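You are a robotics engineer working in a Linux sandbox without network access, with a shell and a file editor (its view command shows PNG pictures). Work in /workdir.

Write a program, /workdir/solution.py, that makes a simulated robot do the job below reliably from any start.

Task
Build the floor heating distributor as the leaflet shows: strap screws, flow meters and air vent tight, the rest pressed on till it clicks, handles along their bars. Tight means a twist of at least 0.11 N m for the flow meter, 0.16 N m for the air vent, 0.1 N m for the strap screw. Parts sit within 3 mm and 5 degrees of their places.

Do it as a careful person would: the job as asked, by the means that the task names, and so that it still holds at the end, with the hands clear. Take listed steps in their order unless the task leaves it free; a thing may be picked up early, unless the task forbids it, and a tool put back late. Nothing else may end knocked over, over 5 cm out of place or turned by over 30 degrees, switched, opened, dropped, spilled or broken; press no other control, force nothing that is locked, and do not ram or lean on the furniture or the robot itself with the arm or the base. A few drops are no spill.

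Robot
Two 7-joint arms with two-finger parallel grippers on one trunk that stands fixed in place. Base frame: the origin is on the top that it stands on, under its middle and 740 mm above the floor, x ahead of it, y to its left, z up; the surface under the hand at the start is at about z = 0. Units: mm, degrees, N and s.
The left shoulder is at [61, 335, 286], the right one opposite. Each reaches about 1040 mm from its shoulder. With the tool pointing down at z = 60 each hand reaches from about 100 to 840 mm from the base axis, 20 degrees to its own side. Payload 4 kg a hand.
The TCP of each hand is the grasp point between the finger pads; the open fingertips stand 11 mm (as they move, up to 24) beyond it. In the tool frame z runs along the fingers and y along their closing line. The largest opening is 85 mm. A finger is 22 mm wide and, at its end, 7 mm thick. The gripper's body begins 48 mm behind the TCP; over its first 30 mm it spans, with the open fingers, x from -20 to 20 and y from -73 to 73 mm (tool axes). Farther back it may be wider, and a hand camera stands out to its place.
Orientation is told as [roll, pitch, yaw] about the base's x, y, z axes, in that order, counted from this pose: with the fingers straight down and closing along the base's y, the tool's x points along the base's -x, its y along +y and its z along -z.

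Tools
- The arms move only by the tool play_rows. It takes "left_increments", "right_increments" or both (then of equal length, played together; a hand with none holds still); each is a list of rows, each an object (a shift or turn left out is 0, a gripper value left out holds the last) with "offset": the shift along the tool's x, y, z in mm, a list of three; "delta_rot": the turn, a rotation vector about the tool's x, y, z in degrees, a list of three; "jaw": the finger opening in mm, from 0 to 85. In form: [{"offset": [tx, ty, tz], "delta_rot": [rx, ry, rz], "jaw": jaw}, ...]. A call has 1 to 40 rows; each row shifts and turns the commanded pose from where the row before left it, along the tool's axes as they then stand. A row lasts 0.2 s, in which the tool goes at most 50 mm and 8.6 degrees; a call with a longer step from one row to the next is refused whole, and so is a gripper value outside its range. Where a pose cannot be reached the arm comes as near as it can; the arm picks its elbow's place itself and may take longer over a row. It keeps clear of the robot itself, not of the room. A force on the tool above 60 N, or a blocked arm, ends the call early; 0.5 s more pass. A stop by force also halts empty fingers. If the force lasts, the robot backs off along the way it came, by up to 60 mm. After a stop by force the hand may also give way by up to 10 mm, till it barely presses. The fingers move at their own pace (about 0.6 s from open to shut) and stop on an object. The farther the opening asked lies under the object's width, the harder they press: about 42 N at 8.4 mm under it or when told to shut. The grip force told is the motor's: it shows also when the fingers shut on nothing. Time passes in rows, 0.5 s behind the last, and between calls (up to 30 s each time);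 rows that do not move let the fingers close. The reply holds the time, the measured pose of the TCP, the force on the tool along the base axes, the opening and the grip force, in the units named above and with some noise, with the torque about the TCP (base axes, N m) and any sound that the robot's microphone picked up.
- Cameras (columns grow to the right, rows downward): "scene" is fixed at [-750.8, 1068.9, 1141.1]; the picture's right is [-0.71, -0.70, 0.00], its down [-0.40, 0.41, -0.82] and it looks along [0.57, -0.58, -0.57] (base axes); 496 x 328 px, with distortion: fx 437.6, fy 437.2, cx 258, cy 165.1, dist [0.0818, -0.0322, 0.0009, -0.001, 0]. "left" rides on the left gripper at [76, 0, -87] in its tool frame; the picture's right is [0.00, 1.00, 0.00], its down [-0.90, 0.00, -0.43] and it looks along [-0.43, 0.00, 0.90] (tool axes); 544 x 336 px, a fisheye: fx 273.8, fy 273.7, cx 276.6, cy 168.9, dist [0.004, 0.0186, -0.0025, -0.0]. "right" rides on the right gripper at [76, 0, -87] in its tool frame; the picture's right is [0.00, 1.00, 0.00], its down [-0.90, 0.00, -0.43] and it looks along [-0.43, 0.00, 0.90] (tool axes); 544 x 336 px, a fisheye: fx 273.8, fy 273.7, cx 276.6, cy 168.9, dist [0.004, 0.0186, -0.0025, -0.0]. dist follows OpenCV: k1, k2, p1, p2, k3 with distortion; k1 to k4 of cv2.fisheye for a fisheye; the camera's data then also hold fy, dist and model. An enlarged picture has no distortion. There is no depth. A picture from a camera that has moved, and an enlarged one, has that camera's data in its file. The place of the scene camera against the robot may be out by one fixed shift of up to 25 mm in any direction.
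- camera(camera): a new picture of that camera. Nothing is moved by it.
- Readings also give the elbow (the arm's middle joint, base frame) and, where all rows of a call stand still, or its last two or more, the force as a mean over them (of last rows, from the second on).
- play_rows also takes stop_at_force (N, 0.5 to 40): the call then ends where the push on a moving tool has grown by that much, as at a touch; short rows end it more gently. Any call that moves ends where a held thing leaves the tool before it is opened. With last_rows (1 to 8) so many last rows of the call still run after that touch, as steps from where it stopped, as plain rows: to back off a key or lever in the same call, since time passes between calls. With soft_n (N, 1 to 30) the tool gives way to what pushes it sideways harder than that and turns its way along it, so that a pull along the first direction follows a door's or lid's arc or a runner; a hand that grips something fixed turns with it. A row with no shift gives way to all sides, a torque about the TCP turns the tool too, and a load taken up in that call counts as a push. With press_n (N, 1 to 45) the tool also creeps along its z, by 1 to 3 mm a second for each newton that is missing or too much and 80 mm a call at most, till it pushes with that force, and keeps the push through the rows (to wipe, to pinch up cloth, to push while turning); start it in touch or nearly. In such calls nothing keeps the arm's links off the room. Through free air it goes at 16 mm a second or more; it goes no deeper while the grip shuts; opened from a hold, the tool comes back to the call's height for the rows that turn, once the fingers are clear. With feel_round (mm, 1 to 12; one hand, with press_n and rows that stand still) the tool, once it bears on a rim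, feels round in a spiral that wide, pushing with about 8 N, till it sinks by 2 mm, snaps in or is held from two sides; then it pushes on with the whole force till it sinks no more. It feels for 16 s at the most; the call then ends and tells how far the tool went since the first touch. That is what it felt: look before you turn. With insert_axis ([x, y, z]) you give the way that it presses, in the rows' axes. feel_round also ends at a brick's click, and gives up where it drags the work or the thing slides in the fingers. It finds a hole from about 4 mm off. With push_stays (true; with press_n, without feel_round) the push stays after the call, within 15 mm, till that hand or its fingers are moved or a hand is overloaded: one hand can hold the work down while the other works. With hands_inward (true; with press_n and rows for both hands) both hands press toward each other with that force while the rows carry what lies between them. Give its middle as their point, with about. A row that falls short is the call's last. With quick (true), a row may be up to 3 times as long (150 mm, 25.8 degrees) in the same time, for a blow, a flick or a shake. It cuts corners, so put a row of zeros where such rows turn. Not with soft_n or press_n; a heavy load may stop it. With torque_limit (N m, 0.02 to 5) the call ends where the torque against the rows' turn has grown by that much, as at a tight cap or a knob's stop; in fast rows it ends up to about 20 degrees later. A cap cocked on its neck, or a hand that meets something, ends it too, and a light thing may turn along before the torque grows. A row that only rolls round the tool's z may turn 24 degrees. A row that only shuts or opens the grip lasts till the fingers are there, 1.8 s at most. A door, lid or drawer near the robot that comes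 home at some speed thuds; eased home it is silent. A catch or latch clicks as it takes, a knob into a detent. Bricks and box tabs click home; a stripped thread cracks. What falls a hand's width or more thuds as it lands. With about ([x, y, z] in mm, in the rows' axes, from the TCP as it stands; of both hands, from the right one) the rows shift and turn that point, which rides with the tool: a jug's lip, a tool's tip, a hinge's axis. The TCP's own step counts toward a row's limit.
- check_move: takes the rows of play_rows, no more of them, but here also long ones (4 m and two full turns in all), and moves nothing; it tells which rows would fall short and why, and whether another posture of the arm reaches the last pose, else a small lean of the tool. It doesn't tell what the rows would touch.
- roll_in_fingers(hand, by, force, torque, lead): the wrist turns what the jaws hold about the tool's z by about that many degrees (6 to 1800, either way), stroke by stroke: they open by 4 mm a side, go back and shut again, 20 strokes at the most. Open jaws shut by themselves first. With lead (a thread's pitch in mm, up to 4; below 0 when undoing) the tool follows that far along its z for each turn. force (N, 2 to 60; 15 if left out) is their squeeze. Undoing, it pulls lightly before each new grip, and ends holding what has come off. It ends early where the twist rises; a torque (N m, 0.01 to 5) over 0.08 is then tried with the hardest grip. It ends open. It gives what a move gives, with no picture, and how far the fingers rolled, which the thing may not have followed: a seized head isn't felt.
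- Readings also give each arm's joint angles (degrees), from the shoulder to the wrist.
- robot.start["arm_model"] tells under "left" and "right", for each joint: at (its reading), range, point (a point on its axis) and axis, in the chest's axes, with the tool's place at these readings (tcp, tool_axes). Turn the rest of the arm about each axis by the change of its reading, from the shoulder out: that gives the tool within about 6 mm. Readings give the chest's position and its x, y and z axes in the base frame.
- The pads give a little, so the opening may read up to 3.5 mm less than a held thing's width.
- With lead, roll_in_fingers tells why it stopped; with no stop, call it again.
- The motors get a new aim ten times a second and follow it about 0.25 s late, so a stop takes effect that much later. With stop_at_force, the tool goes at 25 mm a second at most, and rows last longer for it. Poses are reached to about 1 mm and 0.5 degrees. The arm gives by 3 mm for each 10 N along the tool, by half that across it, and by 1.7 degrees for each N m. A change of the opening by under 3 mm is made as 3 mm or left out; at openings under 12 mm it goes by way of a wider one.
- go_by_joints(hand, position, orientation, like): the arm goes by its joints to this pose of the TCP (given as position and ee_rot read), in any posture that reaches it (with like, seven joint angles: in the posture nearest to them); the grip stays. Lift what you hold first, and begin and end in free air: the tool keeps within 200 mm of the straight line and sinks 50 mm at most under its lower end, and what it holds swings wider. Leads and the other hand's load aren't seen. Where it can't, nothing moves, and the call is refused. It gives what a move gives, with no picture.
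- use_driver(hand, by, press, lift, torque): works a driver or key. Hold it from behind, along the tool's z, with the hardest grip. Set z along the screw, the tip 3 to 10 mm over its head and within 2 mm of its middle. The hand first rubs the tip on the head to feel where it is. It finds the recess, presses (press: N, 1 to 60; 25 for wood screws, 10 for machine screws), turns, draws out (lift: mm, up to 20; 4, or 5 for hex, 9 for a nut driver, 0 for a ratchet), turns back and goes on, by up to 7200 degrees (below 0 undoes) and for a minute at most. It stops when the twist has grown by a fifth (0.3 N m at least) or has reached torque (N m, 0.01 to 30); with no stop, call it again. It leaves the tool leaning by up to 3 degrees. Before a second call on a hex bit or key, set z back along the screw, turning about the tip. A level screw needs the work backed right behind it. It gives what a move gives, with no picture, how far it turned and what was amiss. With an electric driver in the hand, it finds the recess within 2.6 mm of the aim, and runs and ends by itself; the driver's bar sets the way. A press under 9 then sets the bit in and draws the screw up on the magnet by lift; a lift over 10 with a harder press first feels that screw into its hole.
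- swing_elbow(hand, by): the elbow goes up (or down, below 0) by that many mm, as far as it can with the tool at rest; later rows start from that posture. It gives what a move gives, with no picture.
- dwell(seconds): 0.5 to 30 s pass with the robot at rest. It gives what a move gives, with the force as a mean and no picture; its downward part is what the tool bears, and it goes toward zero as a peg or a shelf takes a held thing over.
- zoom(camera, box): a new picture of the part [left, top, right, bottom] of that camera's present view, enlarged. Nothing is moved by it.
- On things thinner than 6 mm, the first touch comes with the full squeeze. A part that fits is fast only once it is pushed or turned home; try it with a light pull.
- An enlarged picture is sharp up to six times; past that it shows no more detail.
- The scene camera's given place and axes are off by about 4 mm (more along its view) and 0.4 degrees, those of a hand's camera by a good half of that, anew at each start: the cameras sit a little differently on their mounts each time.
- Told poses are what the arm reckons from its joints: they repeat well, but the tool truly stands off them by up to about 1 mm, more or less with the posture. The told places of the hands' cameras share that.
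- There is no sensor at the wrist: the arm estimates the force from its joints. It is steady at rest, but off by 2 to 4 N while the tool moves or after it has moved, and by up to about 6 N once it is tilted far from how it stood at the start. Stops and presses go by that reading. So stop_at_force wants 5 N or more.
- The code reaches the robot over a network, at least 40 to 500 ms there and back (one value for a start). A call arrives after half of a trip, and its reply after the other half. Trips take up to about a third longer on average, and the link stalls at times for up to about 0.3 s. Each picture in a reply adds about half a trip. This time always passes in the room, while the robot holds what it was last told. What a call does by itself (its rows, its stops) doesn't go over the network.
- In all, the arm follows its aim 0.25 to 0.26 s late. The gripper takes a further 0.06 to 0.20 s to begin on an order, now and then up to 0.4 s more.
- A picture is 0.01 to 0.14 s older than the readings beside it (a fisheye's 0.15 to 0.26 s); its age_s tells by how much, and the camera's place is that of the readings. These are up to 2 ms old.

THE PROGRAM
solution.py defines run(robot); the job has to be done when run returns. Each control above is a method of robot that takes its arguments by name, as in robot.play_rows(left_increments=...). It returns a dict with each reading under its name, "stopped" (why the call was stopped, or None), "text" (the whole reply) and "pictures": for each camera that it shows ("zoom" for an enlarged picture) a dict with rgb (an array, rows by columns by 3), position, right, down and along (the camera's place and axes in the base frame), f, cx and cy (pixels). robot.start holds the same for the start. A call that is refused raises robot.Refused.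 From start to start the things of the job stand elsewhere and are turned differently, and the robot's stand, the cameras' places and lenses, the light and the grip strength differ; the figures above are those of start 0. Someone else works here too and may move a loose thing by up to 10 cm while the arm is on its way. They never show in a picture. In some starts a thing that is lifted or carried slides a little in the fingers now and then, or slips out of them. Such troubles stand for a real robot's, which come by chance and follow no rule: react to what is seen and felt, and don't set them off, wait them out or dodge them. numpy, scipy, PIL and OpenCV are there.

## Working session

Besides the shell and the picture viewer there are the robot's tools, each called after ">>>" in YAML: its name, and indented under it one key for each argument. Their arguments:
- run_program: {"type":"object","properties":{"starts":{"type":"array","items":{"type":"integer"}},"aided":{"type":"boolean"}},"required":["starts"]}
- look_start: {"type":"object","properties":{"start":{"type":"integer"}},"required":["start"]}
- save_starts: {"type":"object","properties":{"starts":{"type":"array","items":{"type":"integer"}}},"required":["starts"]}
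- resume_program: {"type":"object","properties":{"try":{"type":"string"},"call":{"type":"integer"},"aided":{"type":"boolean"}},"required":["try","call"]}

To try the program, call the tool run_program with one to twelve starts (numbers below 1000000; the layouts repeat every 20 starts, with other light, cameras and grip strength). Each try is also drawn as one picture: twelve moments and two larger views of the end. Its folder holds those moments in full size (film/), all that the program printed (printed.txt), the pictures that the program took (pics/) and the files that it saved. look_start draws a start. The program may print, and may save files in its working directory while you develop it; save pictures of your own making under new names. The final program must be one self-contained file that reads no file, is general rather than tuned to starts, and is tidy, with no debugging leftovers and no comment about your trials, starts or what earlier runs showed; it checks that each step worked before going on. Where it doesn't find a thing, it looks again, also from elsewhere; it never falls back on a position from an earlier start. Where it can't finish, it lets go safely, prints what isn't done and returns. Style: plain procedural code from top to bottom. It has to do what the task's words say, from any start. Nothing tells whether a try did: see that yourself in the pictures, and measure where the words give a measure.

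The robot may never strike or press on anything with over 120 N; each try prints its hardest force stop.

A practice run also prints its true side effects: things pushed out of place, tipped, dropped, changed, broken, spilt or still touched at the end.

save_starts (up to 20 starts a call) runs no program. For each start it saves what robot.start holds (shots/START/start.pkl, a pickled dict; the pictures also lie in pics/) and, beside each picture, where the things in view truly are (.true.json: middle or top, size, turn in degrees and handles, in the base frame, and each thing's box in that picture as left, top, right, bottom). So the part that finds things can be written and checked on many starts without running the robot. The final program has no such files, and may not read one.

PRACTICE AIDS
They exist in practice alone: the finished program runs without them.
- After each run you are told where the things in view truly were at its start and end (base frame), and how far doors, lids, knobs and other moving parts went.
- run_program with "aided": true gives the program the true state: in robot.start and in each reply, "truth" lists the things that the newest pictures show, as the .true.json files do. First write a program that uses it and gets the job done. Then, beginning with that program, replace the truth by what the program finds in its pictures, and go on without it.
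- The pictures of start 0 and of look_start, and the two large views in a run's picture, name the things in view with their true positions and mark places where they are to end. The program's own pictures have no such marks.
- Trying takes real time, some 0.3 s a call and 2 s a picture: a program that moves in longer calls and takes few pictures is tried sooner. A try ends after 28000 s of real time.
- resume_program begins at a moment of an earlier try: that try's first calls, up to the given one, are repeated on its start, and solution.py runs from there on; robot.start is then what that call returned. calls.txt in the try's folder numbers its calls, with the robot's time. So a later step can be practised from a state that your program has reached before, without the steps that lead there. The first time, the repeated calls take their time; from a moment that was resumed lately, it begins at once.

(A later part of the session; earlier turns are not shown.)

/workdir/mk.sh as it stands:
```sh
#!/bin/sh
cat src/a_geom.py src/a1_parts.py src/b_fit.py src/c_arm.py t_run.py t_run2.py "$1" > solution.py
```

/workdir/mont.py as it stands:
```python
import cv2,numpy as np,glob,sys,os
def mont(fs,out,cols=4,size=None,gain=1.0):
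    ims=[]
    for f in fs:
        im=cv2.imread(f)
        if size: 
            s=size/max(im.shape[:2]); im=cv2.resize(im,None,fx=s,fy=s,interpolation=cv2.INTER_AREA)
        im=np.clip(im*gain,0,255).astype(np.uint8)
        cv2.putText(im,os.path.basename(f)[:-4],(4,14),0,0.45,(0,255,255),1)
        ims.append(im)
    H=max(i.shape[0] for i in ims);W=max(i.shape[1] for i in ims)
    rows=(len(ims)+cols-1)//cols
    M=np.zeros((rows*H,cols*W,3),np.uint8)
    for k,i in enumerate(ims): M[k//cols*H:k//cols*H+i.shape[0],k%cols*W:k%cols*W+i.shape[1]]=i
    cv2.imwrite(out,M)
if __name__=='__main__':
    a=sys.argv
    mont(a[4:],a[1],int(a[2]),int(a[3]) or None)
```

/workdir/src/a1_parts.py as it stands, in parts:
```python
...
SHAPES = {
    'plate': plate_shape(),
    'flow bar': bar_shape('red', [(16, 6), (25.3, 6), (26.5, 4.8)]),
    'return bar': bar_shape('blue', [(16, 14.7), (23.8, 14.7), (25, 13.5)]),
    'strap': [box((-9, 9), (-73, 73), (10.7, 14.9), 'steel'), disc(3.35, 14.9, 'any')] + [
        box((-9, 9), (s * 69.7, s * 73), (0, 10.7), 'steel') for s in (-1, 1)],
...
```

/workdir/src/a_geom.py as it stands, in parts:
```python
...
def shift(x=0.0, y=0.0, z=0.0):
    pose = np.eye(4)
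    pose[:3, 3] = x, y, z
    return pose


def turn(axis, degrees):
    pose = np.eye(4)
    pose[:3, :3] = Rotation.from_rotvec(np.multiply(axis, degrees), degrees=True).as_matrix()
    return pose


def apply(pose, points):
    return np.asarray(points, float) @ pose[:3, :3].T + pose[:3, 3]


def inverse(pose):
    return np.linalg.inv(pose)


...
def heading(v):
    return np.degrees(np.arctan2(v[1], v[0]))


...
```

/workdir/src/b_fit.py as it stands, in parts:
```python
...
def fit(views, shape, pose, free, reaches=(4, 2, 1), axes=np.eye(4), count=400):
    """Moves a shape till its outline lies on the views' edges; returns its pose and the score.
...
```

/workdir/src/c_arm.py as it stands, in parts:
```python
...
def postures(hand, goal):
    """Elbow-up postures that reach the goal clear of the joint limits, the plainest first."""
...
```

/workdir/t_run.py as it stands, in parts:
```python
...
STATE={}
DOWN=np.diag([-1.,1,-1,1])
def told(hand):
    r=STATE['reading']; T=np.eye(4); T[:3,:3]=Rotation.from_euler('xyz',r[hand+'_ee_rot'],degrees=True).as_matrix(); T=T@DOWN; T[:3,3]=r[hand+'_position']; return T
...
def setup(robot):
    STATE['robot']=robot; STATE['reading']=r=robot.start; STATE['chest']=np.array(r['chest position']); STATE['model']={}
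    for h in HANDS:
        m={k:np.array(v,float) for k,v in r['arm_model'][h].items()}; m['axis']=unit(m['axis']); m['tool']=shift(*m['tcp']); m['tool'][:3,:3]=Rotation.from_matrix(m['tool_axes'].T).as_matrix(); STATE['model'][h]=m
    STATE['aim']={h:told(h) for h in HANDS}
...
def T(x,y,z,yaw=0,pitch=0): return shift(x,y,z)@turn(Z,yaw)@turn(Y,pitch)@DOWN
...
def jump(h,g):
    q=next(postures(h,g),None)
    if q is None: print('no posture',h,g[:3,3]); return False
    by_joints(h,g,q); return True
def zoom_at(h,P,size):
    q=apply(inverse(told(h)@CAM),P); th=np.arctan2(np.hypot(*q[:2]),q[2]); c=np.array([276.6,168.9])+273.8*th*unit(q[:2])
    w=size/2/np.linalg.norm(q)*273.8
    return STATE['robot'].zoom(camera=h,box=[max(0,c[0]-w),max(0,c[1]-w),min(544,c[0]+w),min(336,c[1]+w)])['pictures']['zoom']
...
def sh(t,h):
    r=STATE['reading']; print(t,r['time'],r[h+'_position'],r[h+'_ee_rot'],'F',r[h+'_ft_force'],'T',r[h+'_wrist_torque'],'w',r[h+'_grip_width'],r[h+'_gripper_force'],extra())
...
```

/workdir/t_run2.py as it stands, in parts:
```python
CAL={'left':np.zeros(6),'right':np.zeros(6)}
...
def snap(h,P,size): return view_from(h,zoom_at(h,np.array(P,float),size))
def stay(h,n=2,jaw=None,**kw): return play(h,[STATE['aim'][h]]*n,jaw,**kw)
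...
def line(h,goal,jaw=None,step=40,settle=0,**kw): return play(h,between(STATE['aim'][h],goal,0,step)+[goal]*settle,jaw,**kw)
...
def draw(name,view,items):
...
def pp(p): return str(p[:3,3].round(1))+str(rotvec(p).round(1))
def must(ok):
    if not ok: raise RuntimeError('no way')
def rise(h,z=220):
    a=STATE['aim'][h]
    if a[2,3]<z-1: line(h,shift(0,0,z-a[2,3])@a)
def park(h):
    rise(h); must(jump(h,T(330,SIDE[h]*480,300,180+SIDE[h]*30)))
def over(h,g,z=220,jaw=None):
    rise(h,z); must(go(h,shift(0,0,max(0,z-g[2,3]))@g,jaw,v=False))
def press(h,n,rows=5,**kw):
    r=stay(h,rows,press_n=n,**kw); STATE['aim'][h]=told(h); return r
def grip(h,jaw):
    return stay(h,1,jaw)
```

>>> run_program:
  starts: [0]

```text
start 0: the program ran to its end; ended at 111 s after 60 calls; force stops 0; side effects: none; picture: runs/014_start0/film.png
truly, at the start (base frame, mm): flow bar middle [175.0, 99.0, 36.0], turned -61.0 degrees; return bar middle [346.0, -275.0, 42.0], turned 0.0 degrees; bracket strap middle [428.0, 118.0, 8.0], turned -110.0 degrees; bracket strap middle [482.0, -115.0, 8.0], turned 8.0 degrees; flow meter middle [241.0, 284.0, 10.0], turned -1.0 degrees; flow meter middle [315.0, 339.0, 10.0], turned 84.0 degrees; flow meter middle [283.0, 422.0, 10.0], turned -78.0 degrees; lock ring middle [444.0, 500.0, 8.0], turned -90.0 degrees; lock ring middle [306.0, 520.0, 8.0], turned -89.0 degrees; lock ring middle [512.0, 243.0, 8.0], turned -26.0 degrees; valve actuator middle [433.0, -357.0, 20.0], turned 13.0 degrees; valve actuator middle [314.0, -391.0, 20.0], turned -123.0 degrees; valve actuator middle [285.0, -467.0, 20.0], turned -40.0 degrees; red valve handle middle [553.0, 415.0, 11.0], turned 56.0 degrees; blue valve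 handle middle [235.0, -347.0, 11.0], turned 152.0 degrees; strap screw middle [210.0, 392.0, 4.0], turned 113.0 degrees
truly, at the end (base frame, mm): flow bar middle [174.0, 112.0, 36.0], turned -69.0 degrees; return bar middle [268.0, -31.0, 56.0], turned -90.0 degrees; bracket strap middle [428.0, 118.0, 8.0], turned -110.0 degrees; bracket strap middle [482.0, -115.0, 8.0], turned 8.0 degrees; flow meter middle [241.0, 284.0, 10.0], turned -1.0 degrees; flow meter middle [315.0, 339.0, 10.0], turned 84.0 degrees; flow meter middle [283.0, 422.0, 10.0], turned -78.0 degrees; lock ring middle [444.0, 500.0, 8.0], turned -90.0 degrees; lock ring middle [306.0, 520.0, 8.0], turned -89.0 degrees; lock ring middle [512.0, 243.0, 8.0], turned -26.0 degrees; valve actuator middle [433.0, -357.0, 20.0], turned 13.0 degrees; valve actuator middle [314.0, -391.0, 20.0], turned -123.0 degrees; valve actuator middle [285.0, -467.0, 20.0], turned -40.0 degrees; red valve handle middle [553.0, 415.0, 11.0], turned 56.0 degrees; blue valve handle middle [235.0, -347.0, 11.0], turned 152.0 degrees; strap screw middle [210.0, 392.0, 4.0], turned 113.0 degrees
left cal [2.64, 0.56, 3.27, -0.1, 0.16, 0.04] plate [318.85 -40.3    0.  ] -0.07 [np.float64(0.76), np.float64(0.69), np.float64(0.59), np.float64(0.53), np.float64(0.73), np.float64(0.57), np.float64(0.58), np.float64(0.58)]
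bar [ 354.1 -275.3   45. ][ 0.   0.  -0.1] 0.6634527565080597
at bar 77.0 [344.2, -275.5, 52.8] [-0.1, 0.0, 179.9] F [0.1, 0.1, -0.3] T [-0.17, 0.03, 0.26] w 60.0 0.1 
grip 78.8 [344.4, -275.3, 52.9] [-0.2, 0.1, 179.9] F [1.4, 0.1, -0.2] T [-0.17, 0.45, 0.19] w 34.1 41.9 
lifted 83.9 [344.1, -275.5, 93.3] [-0.2, -0.1, 179.9] F [0.6, 0.0, -6.2] T [-0.05, 0.05, 0.01] w 34.1 41.5 
held [-0.3  1.5  0.1][ 2.8  0.8 -0.2] 0.3818132475176733
above 91.6 [267.7, -31.0, 111.2] [-0.2, 0.1, 90.1] F [-0.2, -0.1, -6.3] T [-0.1, 0.13, 0.07] w 34.1 41.6 
down 93.7 [268.1, -30.8, 88.1] [-0.2, 0.2, 90.1] F [-0.3, 0.4, -5.2] T [0.06, 0.05, 0.08] w 34.1 41.8 stopped in row 7 (right hand): the force on the tool changed by as much as was asked; the commanded pose now lies on the row's line, as far along as the tool got
left to go [ 0.8 -0.3 22.2]
press 10 96.0 [268.7, -30.5, 82.4] [0.1, 0.1, 90.0] F [2.9, -2.9, 3.7] T [-0.25, 0.42, 0.26] w 34.1 42.2 
left to go [ 1.4 -0.  16.5]
press 20 98.3 [268.4, -30.7, 74.0] [0.6, -0.2, 90.1] F [0.0, -5.0, 13.8] T [0.18, 0.69, 0.11] w 34.1 41.4 
left to go [ 1.1 -0.2  8.1]
press 30 100.6 [268.5, -30.6, 73.8] [1.0, -0.3, 90.1] F [-0.8, -7.1, 23.4] T [0.19, 0.89, 0.09] w 34.1 41.8 
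left to go [ 1.2 -0.1  7.9]
press 45 102.9 [268.6, -30.5, 73.5] [1.5, -0.5, 90.0] F [-2.2, -10.3, 39.3] T [0.23, 1.3, 0.16] w 34.1 41.8 
left to go [ 1.3 -0.   7.6]
pull 104.6 [268.6, -30.4, 73.6] [1.3, -0.6, 90.1] F [-1.1, -9.0, 30.7] T [0.34, 1.18, 0.17] w 34.1 41.4 
seated [0.4 0.  1.9][ 0.1 -0.3 -0.2] 0.702445210012303
```

```bash
cd /workdir
cat >> t_run2.py <<'EOF'
def start0(robot):
    setup(robot)
    CAL['right']=np.array([-0.35, -1.54, -1.06, -0.08, 0.0, 0.05]); CAL['left']=np.array([2.64, 0.56, 3.27, -0.1, 0.16, 0.04])
    return shift(319.2,-40.2,0)
def togo(h,g): return (told(h)[:3,3]-g[:3,3]).round(1)
def dwell(s=1): STATE['reading']=STATE['robot'].dwell(seconds=s)
def locate(h,kind,pose,tool,free=(0,1,2,5),size=120,spots=((0,0,0),),name=None):
    over(h,tool); line(h,tool,settle=3)
    vs=[snap(h,apply(pose,s),size) for s in spots]
    now,s=fit(vs,SHAPES[kind],pose,free,(5,4,3,2,1,1)); print(kind,pp(now),round(s,2))
    if name: draw(name,vs[0],[(SHAPES[kind],now)])
    return now
EOF
cat > tmp/e3.py <<'EOF'

def run(robot):
    plate=start0(robot); park('left'); h='right'
    for kind,bar,x in (('flow bar',shift(175,99,39.2)@turn(Z,-61)@shift(9.3),52),('return bar',shift(354.1,-275.3,45),-52)):
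        G=shift(-10,0,8)@turn(Z,180)@DOWN
        bar=locate(h,kind,bar,shift(0,0,100)@bar@G,size=200,spots=((-60,0,0),(50,0,0)))
        g=bar@G
        line(h,g,60,settle=2); sh('at bar',h)
        grip(h,0); sh('grip',h); grasp=inverse(told(h))@bar
        line(h,shift(0,0,40)@g,step=10); dwell(); sh('lifted',h)
        rise(h,160); stay(h,3)
        vs=[snap(h,apply(told(h),[0,0,0]),200),snap(h,apply(told(h),[100,0,0]),200)]
        now,s=fit(vs,SHAPES[kind],told(h)@grasp,(0,1,2,3),(4,3,2,1,1),axes=told(h)@turn(Z,90)); print('held',pp(inverse(told(h)@grasp)@now),s)
        for i,v in enumerate(vs): draw(kind[0]+'held%d'%i,v,[(SHAPES[kind],now)])
        seat=plate@shift(x,0,58)@turn(Z,-90)
        g=seat@inverse(grasp)
        over(h,g,160); line(h,shift(0,0,35)@g,settle=2); sh('above',h)
        line(h,shift(0,0,-2)@g,step=5,stop_at_force=8); sh('down',h); print('left to go',togo(h,g))
        for n in (10,20,30,45):
            press(h,n,8); sh('press %d'%n,h); print('left to go',togo(h,g))
        a=told(h); line(h,a,settle=2); sh('relax',h); line(h,shift(0,0,5)@a,step=1,stop_at_force=12); sh('pull',h)
        line(h,a); grip(h,60); rise(h,200)
        stay(h,2); v=snap(h,seat[:3,3],300); now,s=fit([v],SHAPES[kind],seat,range(6)); print('seated',pp(inverse(seat)@now),s); draw(kind[0]+'seated',v,[(SHAPES[kind],now)])
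EOF
./mk.sh tmp/e3.py
```

```text
(no output)
```

>>> run_program:
  starts: [0]

```text
start 0: the program ran to its end; ended at 92 s after 54 calls; force stops 0; side effects: none; picture: runs/015_start0/film.png
truly, at the start (base frame, mm): flow bar middle [175.0, 99.0, 36.0], turned -61.0 degrees; return bar middle [346.0, -275.0, 42.0], turned 0.0 degrees; bracket strap middle [428.0, 118.0, 8.0], turned -110.0 degrees; bracket strap middle [482.0, -115.0, 8.0], turned 8.0 degrees; flow meter middle [241.0, 284.0, 10.0], turned -1.0 degrees; flow meter middle [315.0, 339.0, 10.0], turned 84.0 degrees; flow meter middle [283.0, 422.0, 10.0], turned -78.0 degrees; lock ring middle [444.0, 500.0, 8.0], turned -90.0 degrees; lock ring middle [306.0, 520.0, 8.0], turned -89.0 degrees; lock ring middle [512.0, 243.0, 8.0], turned -26.0 degrees; valve actuator middle [433.0, -357.0, 20.0], turned 13.0 degrees; valve actuator middle [314.0, -391.0, 20.0], turned -123.0 degrees; valve actuator middle [285.0, -467.0, 20.0], turned -40.0 degrees; red valve handle middle [553.0, 415.0, 11.0], turned 56.0 degrees; blue valve handle middle [235.0, -347.0, 11.0], turned 152.0 degrees; strap screw middle [210.0, 392.0, 4.0], turned 113.0 degrees
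truly, at the end (base frame, mm): flow bar middle [371.0, -31.0, 56.0], turned -90.0 degrees; return bar middle [268.0, -32.0, 56.0], turned -90.0 degrees; bracket strap middle [428.0, 118.0, 8.0], turned -110.0 degrees; bracket strap middle [482.0, -115.0, 8.0], turned 8.0 degrees; flow meter middle [241.0, 288.0, 10.0], turned 74.0 degrees; flow meter middle [315.0, 339.0, 10.0], turned 84.0 degrees; flow meter middle [283.0, 422.0, 10.0], turned -78.0 degrees; lock ring middle [444.0, 500.0, 8.0], turned -90.0 degrees; lock ring middle [306.0, 520.0, 8.0], turned -89.0 degrees; lock ring middle [512.0, 243.0, 8.0], turned -26.0 degrees; valve actuator middle [433.0, -357.0, 20.0], turned 13.0 degrees; valve actuator middle [314.0, -391.0, 20.0], turned -123.0 degrees; valve actuator middle [285.0, -467.0, 20.0], turned -40.0 degrees; red valve handle middle [553.0, 415.0, 11.0], turned 56.0 degrees; blue valve handle middle [235.0, -347.0, 11.0], turned 152.0 degrees; strap screw middle [210.0, 392.0, 4.0], turned 113.0 degrees
row's line, as far along as the tool got
left to go [ 0.9 -0.3  1.1]
press 10 36.2 [371.2, -30.4, 67.0] [-0.3, 0.0, 90.0] F [1.9, -1.5, 5.0] T [-0.49, -0.16, 0.02] w 34.1 42.5 
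left to go [0.9 0.2 1.1]
press 20 38.5 [371.2, -30.4, 66.6] [-0.3, -0.1, 90.0] F [2.0, -2.6, 12.6] T [-0.48, 0.31, 0.0] w 34.1 41.4 
left to go [0.9 0.2 0.7]
press 30 40.8 [371.2, -30.4, 66.5] [-0.3, -0.2, 90.0] F [-1.9, -5.7, 25.5] T [-0.34, 0.21, 0.15] w 34.1 41.6 
left to go [0.9 0.2 0.6]
press 45 43.1 [371.4, -28.8, 58.2] [-0.1, -0.4, 90.1] F [-3.0, -5.1, 33.8] T [-0.2, 0.52, -0.16] w 34.1 42.0 
left to go [ 1.1  1.8 -7.7]
relax 44.4 [371.4, -28.7, 58.2] [-0.1, -0.4, 90.1] F [-3.3, -5.4, 34.8] T [-0.18, 0.54, -0.15] w 34.1 42.3 
pull 46.3 [371.4, -28.7, 58.2] [-0.1, -0.4, 90.1] F [-1.4, -4.0, 25.9] T [-0.25, 0.65, -0.14] w 34.1 41.5 
seated [-1.8  0.4 -1. ][1.1 0.3 0.2] 0.630662686431242
return bar [ 354.  -275.2   45. ][ 0.   0.  -0.2] 0.66
at bar 60.5 [343.0, -277.2, 35.5] [0.3, -0.3, 179.9] F [1.1, 0.0, 0.9] T [-0.07, 0.39, 0.09] w 60.0 0.1 
grip 62.3 [343.5, -277.5, 35.8] [0.1, -0.1, -180.0] F [1.0, -1.1, 3.9] T [-0.01, 0.56, 0.02] w 33.6 42.1 
lifted 65.5 [343.1, -277.2, 75.6] [0.1, -0.3, -180.0] F [-0.4, 0.8, -6.0] T [-0.15, -0.07, 0.03] w 33.6 41.6 
held [ 0.4 -1.5  0.8][-0.   0.6 -0. ] 0.30378664004508277
above 73.2 [264.2, -30.2, 67.7] [0.4, 0.1, 90.3] F [1.0, 3.1, 1.2] T [0.2, 0.2, 0.14] w 33.6 41.2 
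down 74.3 [264.2, -29.4, 68.0] [0.3, 0.2, 90.2] F [1.4, 3.8, -3.9] T [-0.05, 0.11, 0.17] w 33.6 41.6 stopped in row 2 (right hand): the force on the tool changed by as much as was asked; the commanded pose now lies on the row's line, as far along as the tool got
left to go [-0.7  0.3 19.2]
press 10 76.6 [266.5, -29.5, 64.1] [0.1, -0.2, 90.2] F [3.9, 4.1, 0.1] T [0.19, 0.18, 0.08] w 33.6 41.5 
left to go [ 1.6  0.2 15.3]
press 20 78.9 [267.4, -29.7, 49.2] [0.0, 0.5, 90.1] F [5.1, 1.2, 16.9] T [-0.24, 0.52, 0.08] w 33.6 42.0 
left to go [2.5 0.  0.4]
press 30 81.2 [267.4, -29.7, 49.1] [0.0, 0.0, 90.1] F [3.4, -1.6, 24.8] T [-0.08, 0.24, 0.01] w 33.6 41.1 
left to go [2.5 0.  0.3]
press 45 83.5 [267.2, -29.6, 47.4] [0.0, -0.5, 90.0] F [1.3, -3.9, 42.9] T [-0.4, 0.53, -0.16] w 33.6 42.3 
left to go [ 2.3  0.1 -1.4]
relax 84.8 [267.2, -29.5, 47.0] [0.0, -0.5, 90.0] F [1.5, -4.1, 40.6] T [0.11, 0.62, 0.11] w 34.1 42.0 
pull 86.7 [267.2, -29.5, 46.9] [0.0, -0.3, 90.0] F [2.3, -3.1, 26.5] T [0.17, 0.58, 0.18] w 34.1 41.0 
seated [ 1.1 -0.8  1.7][-0.4 -0.2 -0.2] 0.6887529761969874
```

```bash
cd /workdir && head -12 runs/015_start0/printed.txt; cat runs/015_start0/calls.txt | head -30; python3 mont.py tmp/a.png 3 544 runs/015_start0/[fr]held*.png runs/015_start0/[fr]seated.png
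```

```text
flow bar [178.6  90.5  38.9][  0.    0.  -61.5] 0.61
at bar 19.5 [173.8, 98.8, 46.5] [0.0, -0.1, 118.7] F [0.2, -1.4, -0.7] T [0.09, -0.01, 0.03] w 60.5 0.1 
grip 21.3 [173.2, 98.5, 46.8] [0.0, -0.1, 118.7] F [0.0, -3.5, -0.6] T [0.43, 0.11, 0.1] w 34.1 41.3 
lifted 24.7 [173.5, 98.9, 87.0] [-0.1, -0.1, 118.7] F [-1.1, 0.8, -6.0] T [0.04, -0.18, 0.05] w 34.1 41.4 
held [ 0.1 -0.8 -0. ][ 0.  -0.2 -0. ] 0.3980124300105306
above 31.4 [370.3, -31.3, 100.6] [0.0, -0.2, 90.3] F [0.8, 1.1, -6.5] T [-0.23, 0.32, 0.0] w 34.1 42.3 
down 33.9 [371.2, -30.9, 67.0] [-0.3, 0.0, 90.1] F [1.8, 0.5, -3.9] T [-0.26, -0.05, 0.25] w 34.1 42.1 stopped in row 8 (right hand): the force on the tool changed by as much as was asked; the commanded pose now lies on the row's line, as far along as the tool got
left to go [ 0.9 -0.3  1.1]
press 10 36.2 [371.2, -30.4, 67.0] [-0.3, 0.0, 90.0] F [1.9, -1.5, 5.0] T [-0.49, -0.16, 0.02] w 34.1 42.5 
left to go [0.9 0.2 1.1]
press 20 38.5 [371.2, -30.4, 66.6] [-0.3, -0.1, 90.0] F [2.0, -2.6, 12.6] T [-0.48, 0.31, 0.0] w 34.1 41.4 
left to go [0.9 0.2 0.7]
1 8.3 s go_by_joints
2 15.4 s play_rows
3 17.1 s play_rows
4 17.3 s zoom
5 17.6 s zoom
6 19.5 s play_rows
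7 21.3 s play_rows
8 23.0 s play_rows
9 24.7 s dwell
10 25.8 s play_rows
11 27.1 s play_rows
12 27.3 s zoom
13 27.6 s zoom
14 29.8 s play_rows
15 31.4 s play_rows
16 33.9 s play_rows
17 36.2 s play_rows
18 38.5 s play_rows
19 40.8 s play_rows
20 43.1 s play_rows
21 44.4 s play_rows
22 46.3 s play_rows
23 47.2 s play_rows
24 49.2 s play_rows
25 50.9 s play_rows
26 52.0 s play_rows
27 52.2 s zoom
28 53.2 s play_rows
29 56.4 s play_rows
30 58.1 s play_rows
```

View /workdir/tmp/a.png

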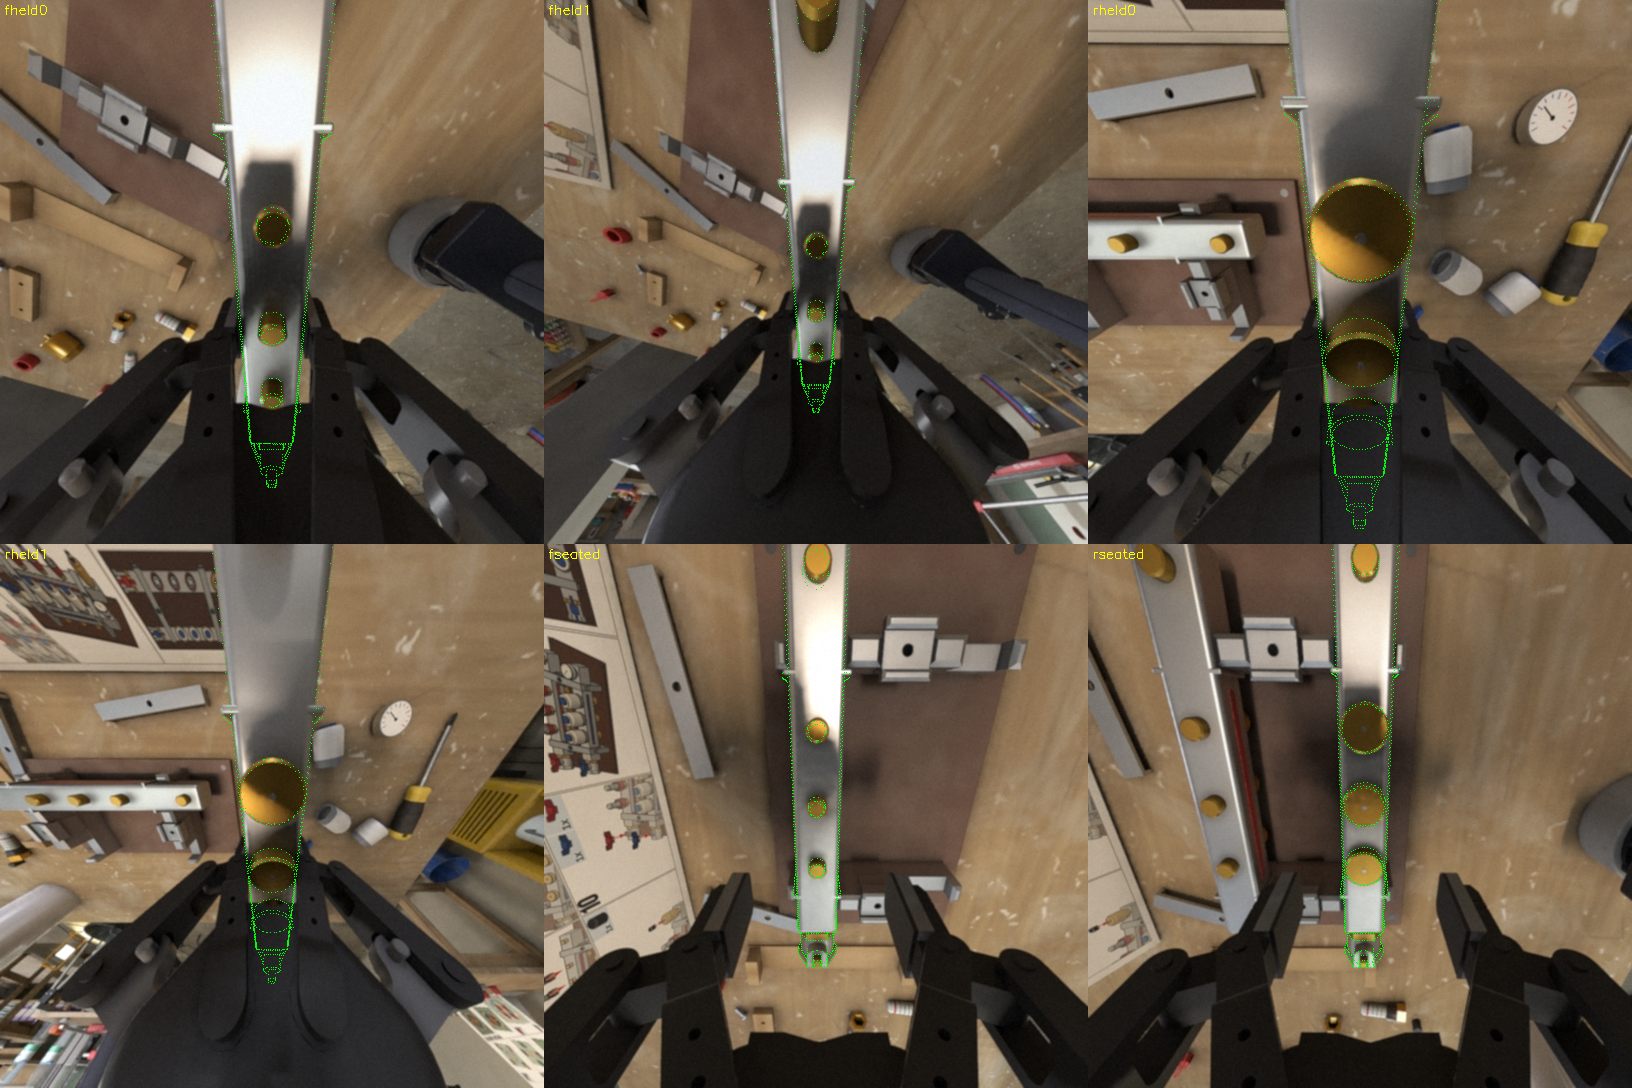

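View /workdir/runs/015_start0/film.png

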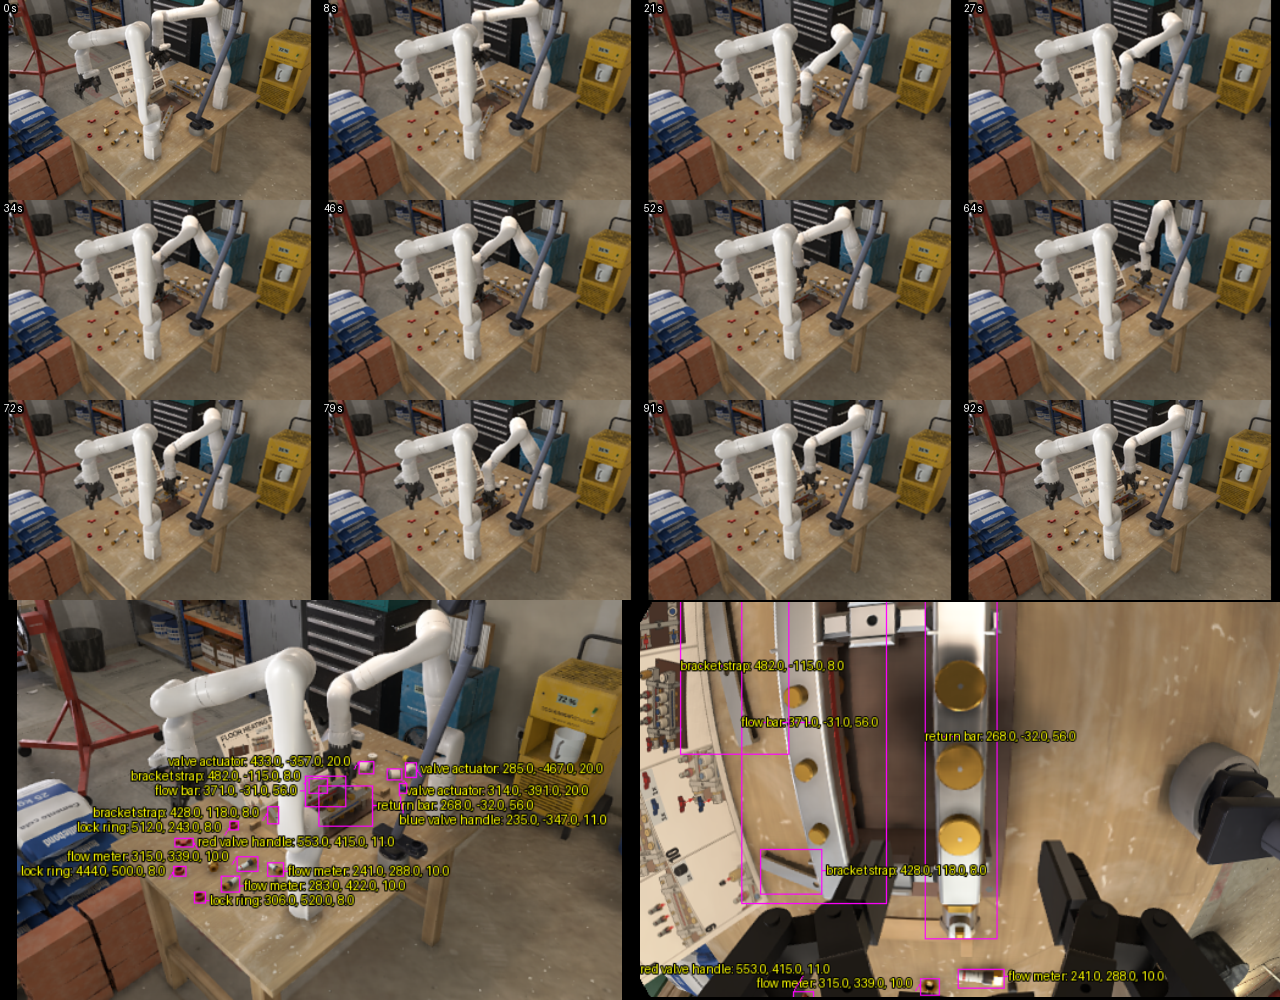

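```bash
cd /workdir
cat >> t_run2.py <<'EOF'
def press(h,n,rows=5,**kw):
    r=stay(h,rows,press_n=n,**kw); STATE['aim'][h]=told(h)@shift(0,0,0.3*max(0,-told(h)[:3,2]@r[h+'_ft_force'])); return r
def sync(h):
    stay(h,2); d=togo(h,STATE['aim'][h]); STATE['aim'][h]=told(h)
    if np.abs(d).max()>1: print('sync',d)
EOF
cat > tmp/e4.py <<'EOF'

def run(robot):
    plate=start0(robot); h='right'
    seat=plate@shift(52,0,59)@turn(Z,-90); g=seat@shift(-10,0,8)@turn(Z,180)@DOWN
    must(jump(h,shift(0,0,140)@g)); line(h,g,60,settle=2); grip(h,0); sh('grip',h)
    line(h,shift(0,0,5)@g,step=1,stop_at_force=14); dwell(); sh('pull',h); print(togo(h,g)); line(h,g,settle=2); sh('back',h); grip(h,60); rise(h); sync(h)
    for st,y in ((shift(482,-115,0)@turn(Z,8),-92),(shift(428,118,0)@turn(Z,-110),92)):
        best=None
        for a in (0,180):
            for b in (0,180):
                G=shift(0,26,35.6)@turn(Z,90+a)@DOWN; seat=plate@shift(0,y,64.3)@turn(Z,90+b)
                q=[next(postures(h,x),None) for x in (st@G,seat@G)]
                if q[0] is not None and q[1] is not None and (best is None or abs(q[0][6])+abs(q[1][6])<best[0]): best=(abs(q[0][6])+abs(q[1][6]),G,seat)
        _,G,seat=best
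        st=locate(h,'strap',st,shift(0,0,70)@st@G,(0,1,2,3,4,5),size=200,name='st%d'%y)
        g=st@G; line(h,g,32,settle=2); grip(h,0); sh('grip',h); grasp=inverse(told(h))@st
        line(h,shift(0,0,30)@g,step=10); dwell(); sh('lifted',h)
        over(h,seat@inverse(grasp),160); stay(h,3)
        v=snap(h,apply(told(h),[20,0,24]),160)
        now,s=fit([v],SHAPES['strap'],told(h)@grasp,(0,1,2,4),(4,3,2,1,1),axes=told(h)); print('held',pp(inverse(told(h)@grasp)@now),s); draw('held%d'%y,v,[(SHAPES['strap'],now)])
        g=seat@inverse(grasp)
        line(h,shift(0,0,16)@g,settle=2); sh('above',h); print(togo(h,g))
        line(h,shift(0,0,-2)@g,step=4,stop_at_force=6); sh('down',h); print('left to go',togo(h,g))
        for n in (10,20):
            press(h,n,8); sh('press %d'%n,h); print('left to go',togo(h,g))
        a=told(h); line(h,a,settle=2); sh('relax',h); grip(h,30); rise(h,150); sync(h)
        v=snap(h,apply(seat,[0,0,15]),200); now,s=fit([v],SHAPES['strap'],seat,(0,1,5)); print('seated',pp(inverse(seat)@now),s); draw('seated%d'%y,v,[(SHAPES['strap'],now),(SHAPES['plate'],plate)])
        g=shift(*apply(seat,[0,0,14.9+24.2]))@turn(Z,heading(-told(h)[:3,0]))@DOWN
        line(h,shift(0,0,10)@g,0,settle=4); line(h,shift(0,0,-3)@g,step=4,stop_at_force=6); sh('touch',h); print(togo(h,g))
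        for n in (20,45):
            press(h,n,8); sh('press %d'%n,h); print('left to go',togo(h,g))
        rise(h,150); sync(h)
EOF
./mk.sh tmp/e4.py
```

```text
(no output)
```

>>> resume_program:
  try: "015_start0"
  call: 54

```text
start 0: the program ran to its end; ended at 191 s after 62 calls; force stops 0; side effects: none; picture: runs/016_start0/film.png
truly, at the start (base frame, mm): flow bar middle [175.0, 99.0, 36.0], turned -61.0 degrees; return bar middle [346.0, -275.0, 42.0], turned 0.0 degrees; bracket strap middle [428.0, 118.0, 8.0], turned -110.0 degrees; bracket strap middle [482.0, -115.0, 8.0], turned 8.0 degrees; flow meter middle [241.0, 284.0, 10.0], turned -1.0 degrees; flow meter middle [315.0, 339.0, 10.0], turned 84.0 degrees; flow meter middle [283.0, 422.0, 10.0], turned -78.0 degrees; lock ring middle [444.0, 500.0, 8.0], turned -90.0 degrees; lock ring middle [306.0, 520.0, 8.0], turned -89.0 degrees; lock ring middle [512.0, 243.0, 8.0], turned -26.0 degrees; valve actuator middle [433.0, -357.0, 20.0], turned 13.0 degrees; valve actuator middle [314.0, -391.0, 20.0], turned -123.0 degrees; valve actuator middle [285.0, -467.0, 20.0], turned -40.0 degrees; red valve handle middle [553.0, 415.0, 11.0], turned 56.0 degrees; blue valve handle middle [235.0, -347.0, 11.0], turned 152.0 degrees; strap screw middle [210.0, 392.0, 4.0], turned 113.0 degrees
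truly, at the end (base frame, mm): flow bar middle [372.0, -31.0, 56.0], turned -90.0 degrees; return bar middle [268.0, -32.0, 56.0], turned -90.0 degrees; bracket strap middle [428.0, 117.0, 8.0], turned -110.0 degrees; bracket strap middle [479.0, -74.0, 8.0], turned 10.0 degrees; flow meter middle [241.0, 288.0, 10.0], turned 74.0 degrees; flow meter middle [315.0, 339.0, 10.0], turned 84.0 degrees; flow meter middle [283.0, 422.0, 10.0], turned -78.0 degrees; lock ring middle [444.0, 500.0, 8.0], turned -90.0 degrees; lock ring middle [306.0, 520.0, 8.0], turned -89.0 degrees; lock ring middle [512.0, 243.0, 8.0], turned -26.0 degrees; valve actuator middle [433.0, -357.0, 20.0], turned 13.0 degrees; valve actuator middle [314.0, -391.0, 20.0], turned -123.0 degrees; valve actuator middle [285.0, -467.0, 20.0], turned -40.0 degrees; red valve handle middle [553.0, 415.0, 11.0], turned 56.0 degrees; blue valve handle middle [235.0, -347.0, 11.0], turned 152.0 degrees; strap screw middle [210.0, 392.0, 4.0], turned 113.0 degrees
.3] T [-0.04, 0.3, 0.13] w 0.0 34.1 
[ 0.3 -0.4 15.9]
down 131.0 [345.9, -133.2, 100.4] [0.2, -0.2, -179.7] F [0.9, 0.6, 0.9] T [-0.14, 0.11, 0.2] w 0.0 33.7 
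left to go [ 0.2 -0.1 -2. ]
press 10 133.3 [345.8, -132.8, 99.9] [0.1, 0.0, -179.8] F [-0.6, -0.2, 8.6] T [-0.26, -0.04, 0.16] w 0.0 32.2 
left to go [ 0.1  0.3 -2.5]
press 20 135.6 [345.7, -132.8, 99.8] [0.1, 0.2, -179.8] F [-3.0, -1.5, 18.4] T [-0.3, -0.09, 0.15] w 0.0 32.0 
left to go [-0.   0.3 -2.6]
relax 136.9 [345.9, -133.0, 99.9] [-0.2, 0.0, -179.8] F [0.4, 0.2, 5.6] T [-0.19, 0.0, 0.24] w 0.0 32.0 
sync [ 0.2 -0.1 -2.4]
seated [0.3 0.4 0. ][0. 0. 1.] 0.280430702016998
touch 144.3 [319.2, -132.4, 101.2] [0.1, 0.2, -179.8] F [0.8, 0.1, 1.3] T [0.05, 0.04, 0.26] w 0.0 33.1 
[ 0.  -0.2 -2.2]
press 20 146.6 [319.6, -132.1, 98.7] [0.1, 0.1, -179.9] F [-2.5, -2.8, 19.9] T [-0.12, 0.16, 0.21] w 0.0 33.8 
left to go [ 0.4  0.1 -4.7]
press 45 148.9 [319.6, -132.1, 98.7] [0.2, 0.1, -179.9] F [-6.3, -6.7, 45.2] T [-0.2, 0.34, 0.22] w 0.0 33.7 
left to go [ 0.4  0.1 -4.7]
sync [-0.2 -0.3 -3.5]
strap [427.8 117.5   1.2][   0.9   -1.3 -109.8] 0.54
grip 159.6 [451.8, 108.7, 39.7] [0.0, 1.0, 160.1] F [0.6, 0.1, 3.3] T [0.02, 0.04, -0.01] w 0.0 34.6 
lifted 162.8 [451.9, 108.6, 67.8] [0.0, 1.0, 160.1] F [0.6, 0.3, -0.4] T [0.17, 0.2, 0.08] w 0.0 33.7 
held [-0.2  8.2 -2.6][22.3 -0.1 -0. ] 0.15786027300726865
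above 168.9 [345.7, 51.7, 119.0] [-0.2, -0.5, 179.9] F [1.0, 0.0, 0.8] T [-0.06, 0.19, 0.23] w 0.0 33.4 
[ 0.   0.  16.8]
down 170.6 [345.6, 51.3, 100.9] [-0.2, -0.5, 179.9] F [0.9, -0.6, 0.9] T [0.08, 0.15, 0.11] w 0.0 33.1 
left to go [-0.1 -0.4 -1.3]
press 10 172.9 [345.8, 51.7, 99.6] [-0.2, -0.3, 179.9] F [-1.1, -2.9, 10.7] T [0.04, -0.04, 0.13] w 0.0 31.7 
left to go [ 0.1  0.  -2.6]
press 20 175.2 [345.7, 51.7, 99.5] [-0.2, -0.1, 179.9] F [-3.1, -5.8, 20.4] T [-0.03, -0.07, 0.1] w 0.0 32.0 
left to go [ 0.   0.  -2.7]
relax 176.5 [345.8, 51.7, 99.6] [-0.2, -0.4, 179.9] F [-0.5, -2.0, 9.2] T [0.0, -0.03, 0.19] w 0.0 31.7 
sync [ 0.4 -0.4 -3.8]
seated [0.9 0.5 0. ][0.  0.  0.5] 0.239537441813297
touch 183.9 [319.2, 51.7, 100.7] [0.0, 0.1, 179.8] F [0.1, 0.0, 0.4] T [0.0, 0.1, -0.03] w 0.0 33.6 
[ 0.  -0.1 -2.7]
press 20 186.2 [319.7, 52.2, 98.6] [-0.2, 0.2, 179.8] F [-1.7, -4.0, 20.9] T [-0.11, 0.33, 0.1] w 0.0 33.4 
left to go [ 0.5  0.4 -4.8]
press 45 188.5 [319.7, 52.2, 98.6] [-0.2, 0.2, 179.8] F [-5.6, -10.5, 45.0] T [-0.3, 0.48, 0.13] w 0.0 33.7 
left to go [ 0.5  0.4 -4.8]
sync [-0.5 -0.1 -8.4]
```

```bash
cd /workdir && head -14 runs/016_start0/printed.txt; python3 mont.py tmp/a.png 3 544 runs/016_start0/st*.png runs/016_start0/held*.png runs/016_start0/seated*.png
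```

```text
grip 99.0 [371.3, -30.1, 67.1] [-0.1, 0.1, 89.9] F [1.7, -0.6, -0.4] T [-0.21, 0.24, -0.06] w 34.1 41.4 
pull 102.6 [371.3, -30.5, 70.1] [-0.1, 0.0, 90.0] F [1.1, -1.3, -5.6] T [0.03, 0.11, -0.02] w 34.1 41.3 
[ 0.1 -0.3  3.1]
back 104.0 [371.2, -30.4, 67.1] [0.0, 0.1, 89.9] F [-0.1, -2.1, 0.5] T [0.17, -0.34, 0.23] w 34.1 41.4 
strap [ 481.5 -115.     0.5][ 0.6 -0.5  7.5] 0.79
grip 118.6 [478.6, -89.1, 38.9] [0.6, 0.3, -82.4] F [-1.8, 0.2, 8.9] T [-0.18, -0.05, 0.08] w 0.0 31.9 
lifted 121.3 [477.6, -88.8, 53.5] [0.5, 0.5, -82.4] F [1.1, -1.6, 0.4] T [0.04, 0.14, 0.09] w 0.0 34.0 
held [  1.2   6.4 -10.7][18.  0.  0.] 0.1628223286078142
above 129.3 [346.0, -133.5, 118.3] [0.2, -0.2, -179.8] F [1.4, -0.7, 1.3] T [-0.04, 0.3, 0.13] w 0.0 34.1 
[ 0.3 -0.4 15.9]
down 131.0 [345.9, -133.2, 100.4] [0.2, -0.2, -179.7] F [0.9, 0.6, 0.9] T [-0.14, 0.11, 0.2] w 0.0 33.7 
left to go [ 0.2 -0.1 -2. ]
press 10 133.3 [345.8, -132.8, 99.9] [0.1, 0.0, -179.8] F [-0.6, -0.2, 8.6] T [-0.26, -0.04, 0.16] w 0.0 32.2 
left to go [ 0.1  0.3 -2.5]
```

View /workdir/tmp/a.png

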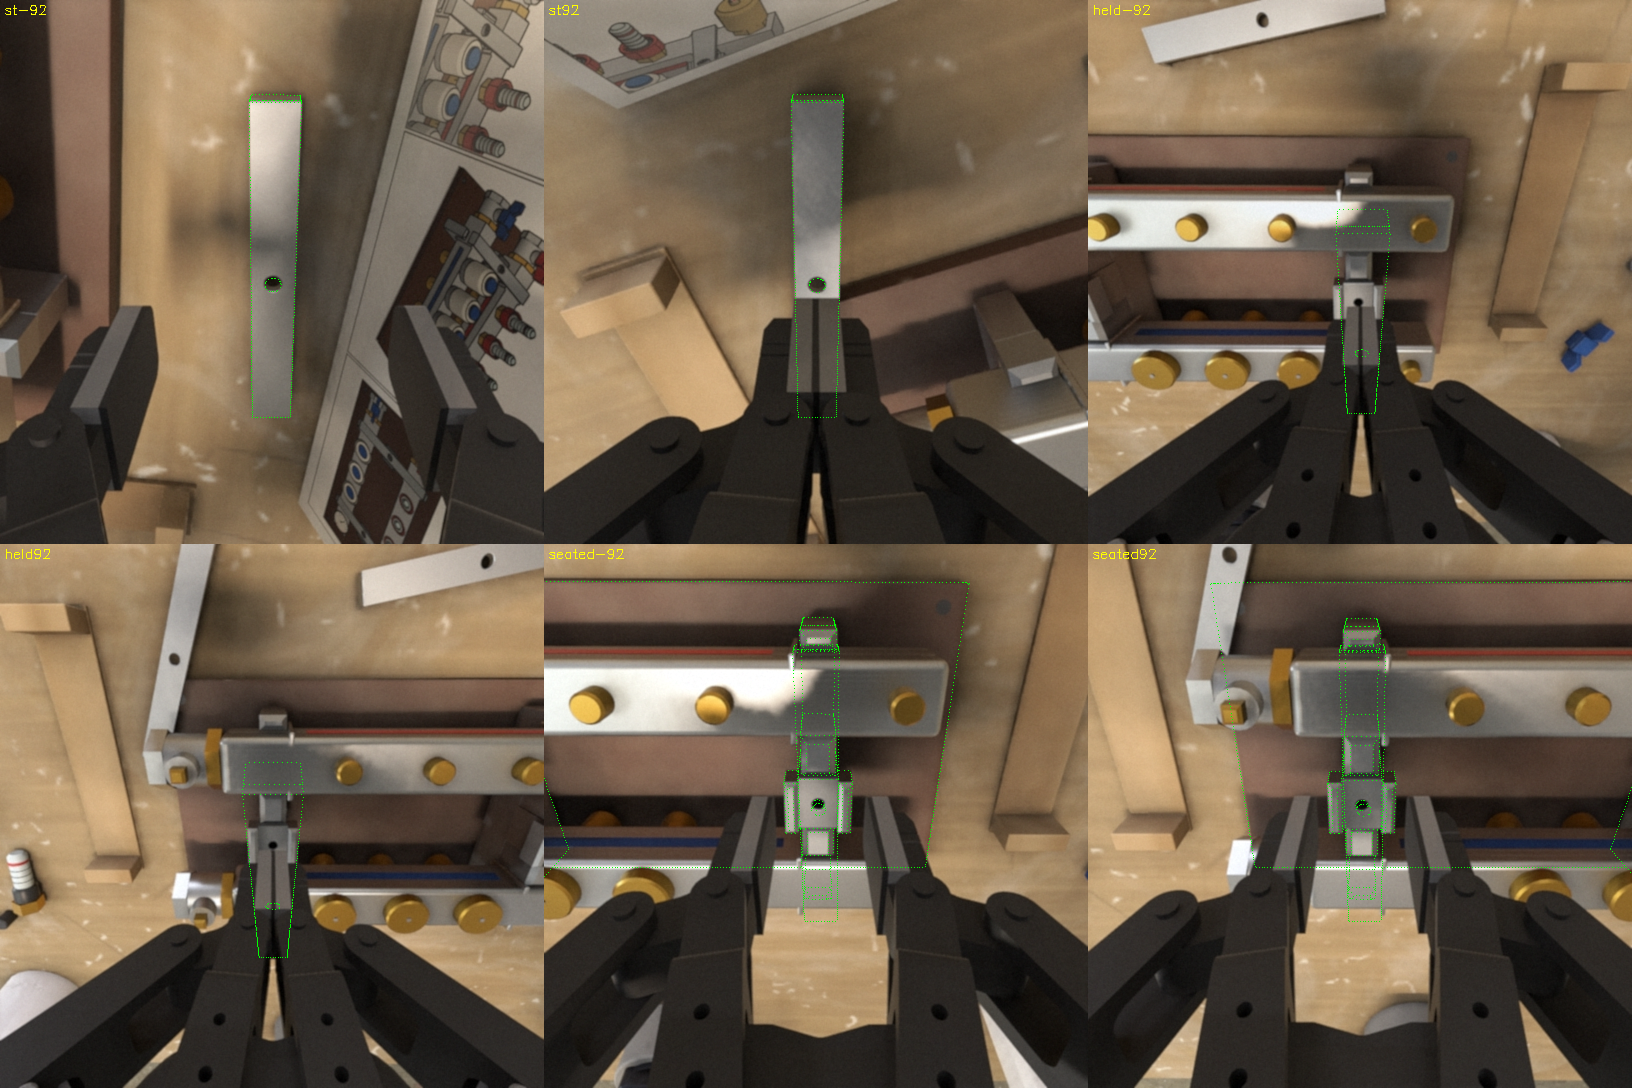

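```bash
cd /workdir && cat > tmp/e5.py <<'EOF'

def run(robot):
    plate=start0(robot); h='right'
    must(jump(h,T(400,-100,200,-82)))
    st=shift(482,-115,0)@turn(Z,8)
    G=shift(0,26,35.6)@turn(Z,-90)@DOWN
    st=locate(h,'strap',st,shift(0,0,70)@st@G,(0,1,5),size=200)
    grip(h,32)
    for dz in (-1,-3):
        g=shift(0,0,dz)@st@G; line(h,g,settle=3); sh('at',h); print(togo(h,g)); zoom_at(h,apply(told(h),[0,0,24]),80)
        for w in (22,16,8):
            grip(h,w); sh('grip',h); zoom_at(h,apply(told(h),[0,0,24]),80)
        line(h,shift(0,0,10)@g,settle=3); sh('up',h); zoom_at(h,apply(told(h),[0,0,24]),80)
        line(h,g,settle=2); grip(h,32); line(h,shift(0,0,20)@g)
EOF
./mk.sh tmp/e5.py
```

```text
(no output)
```

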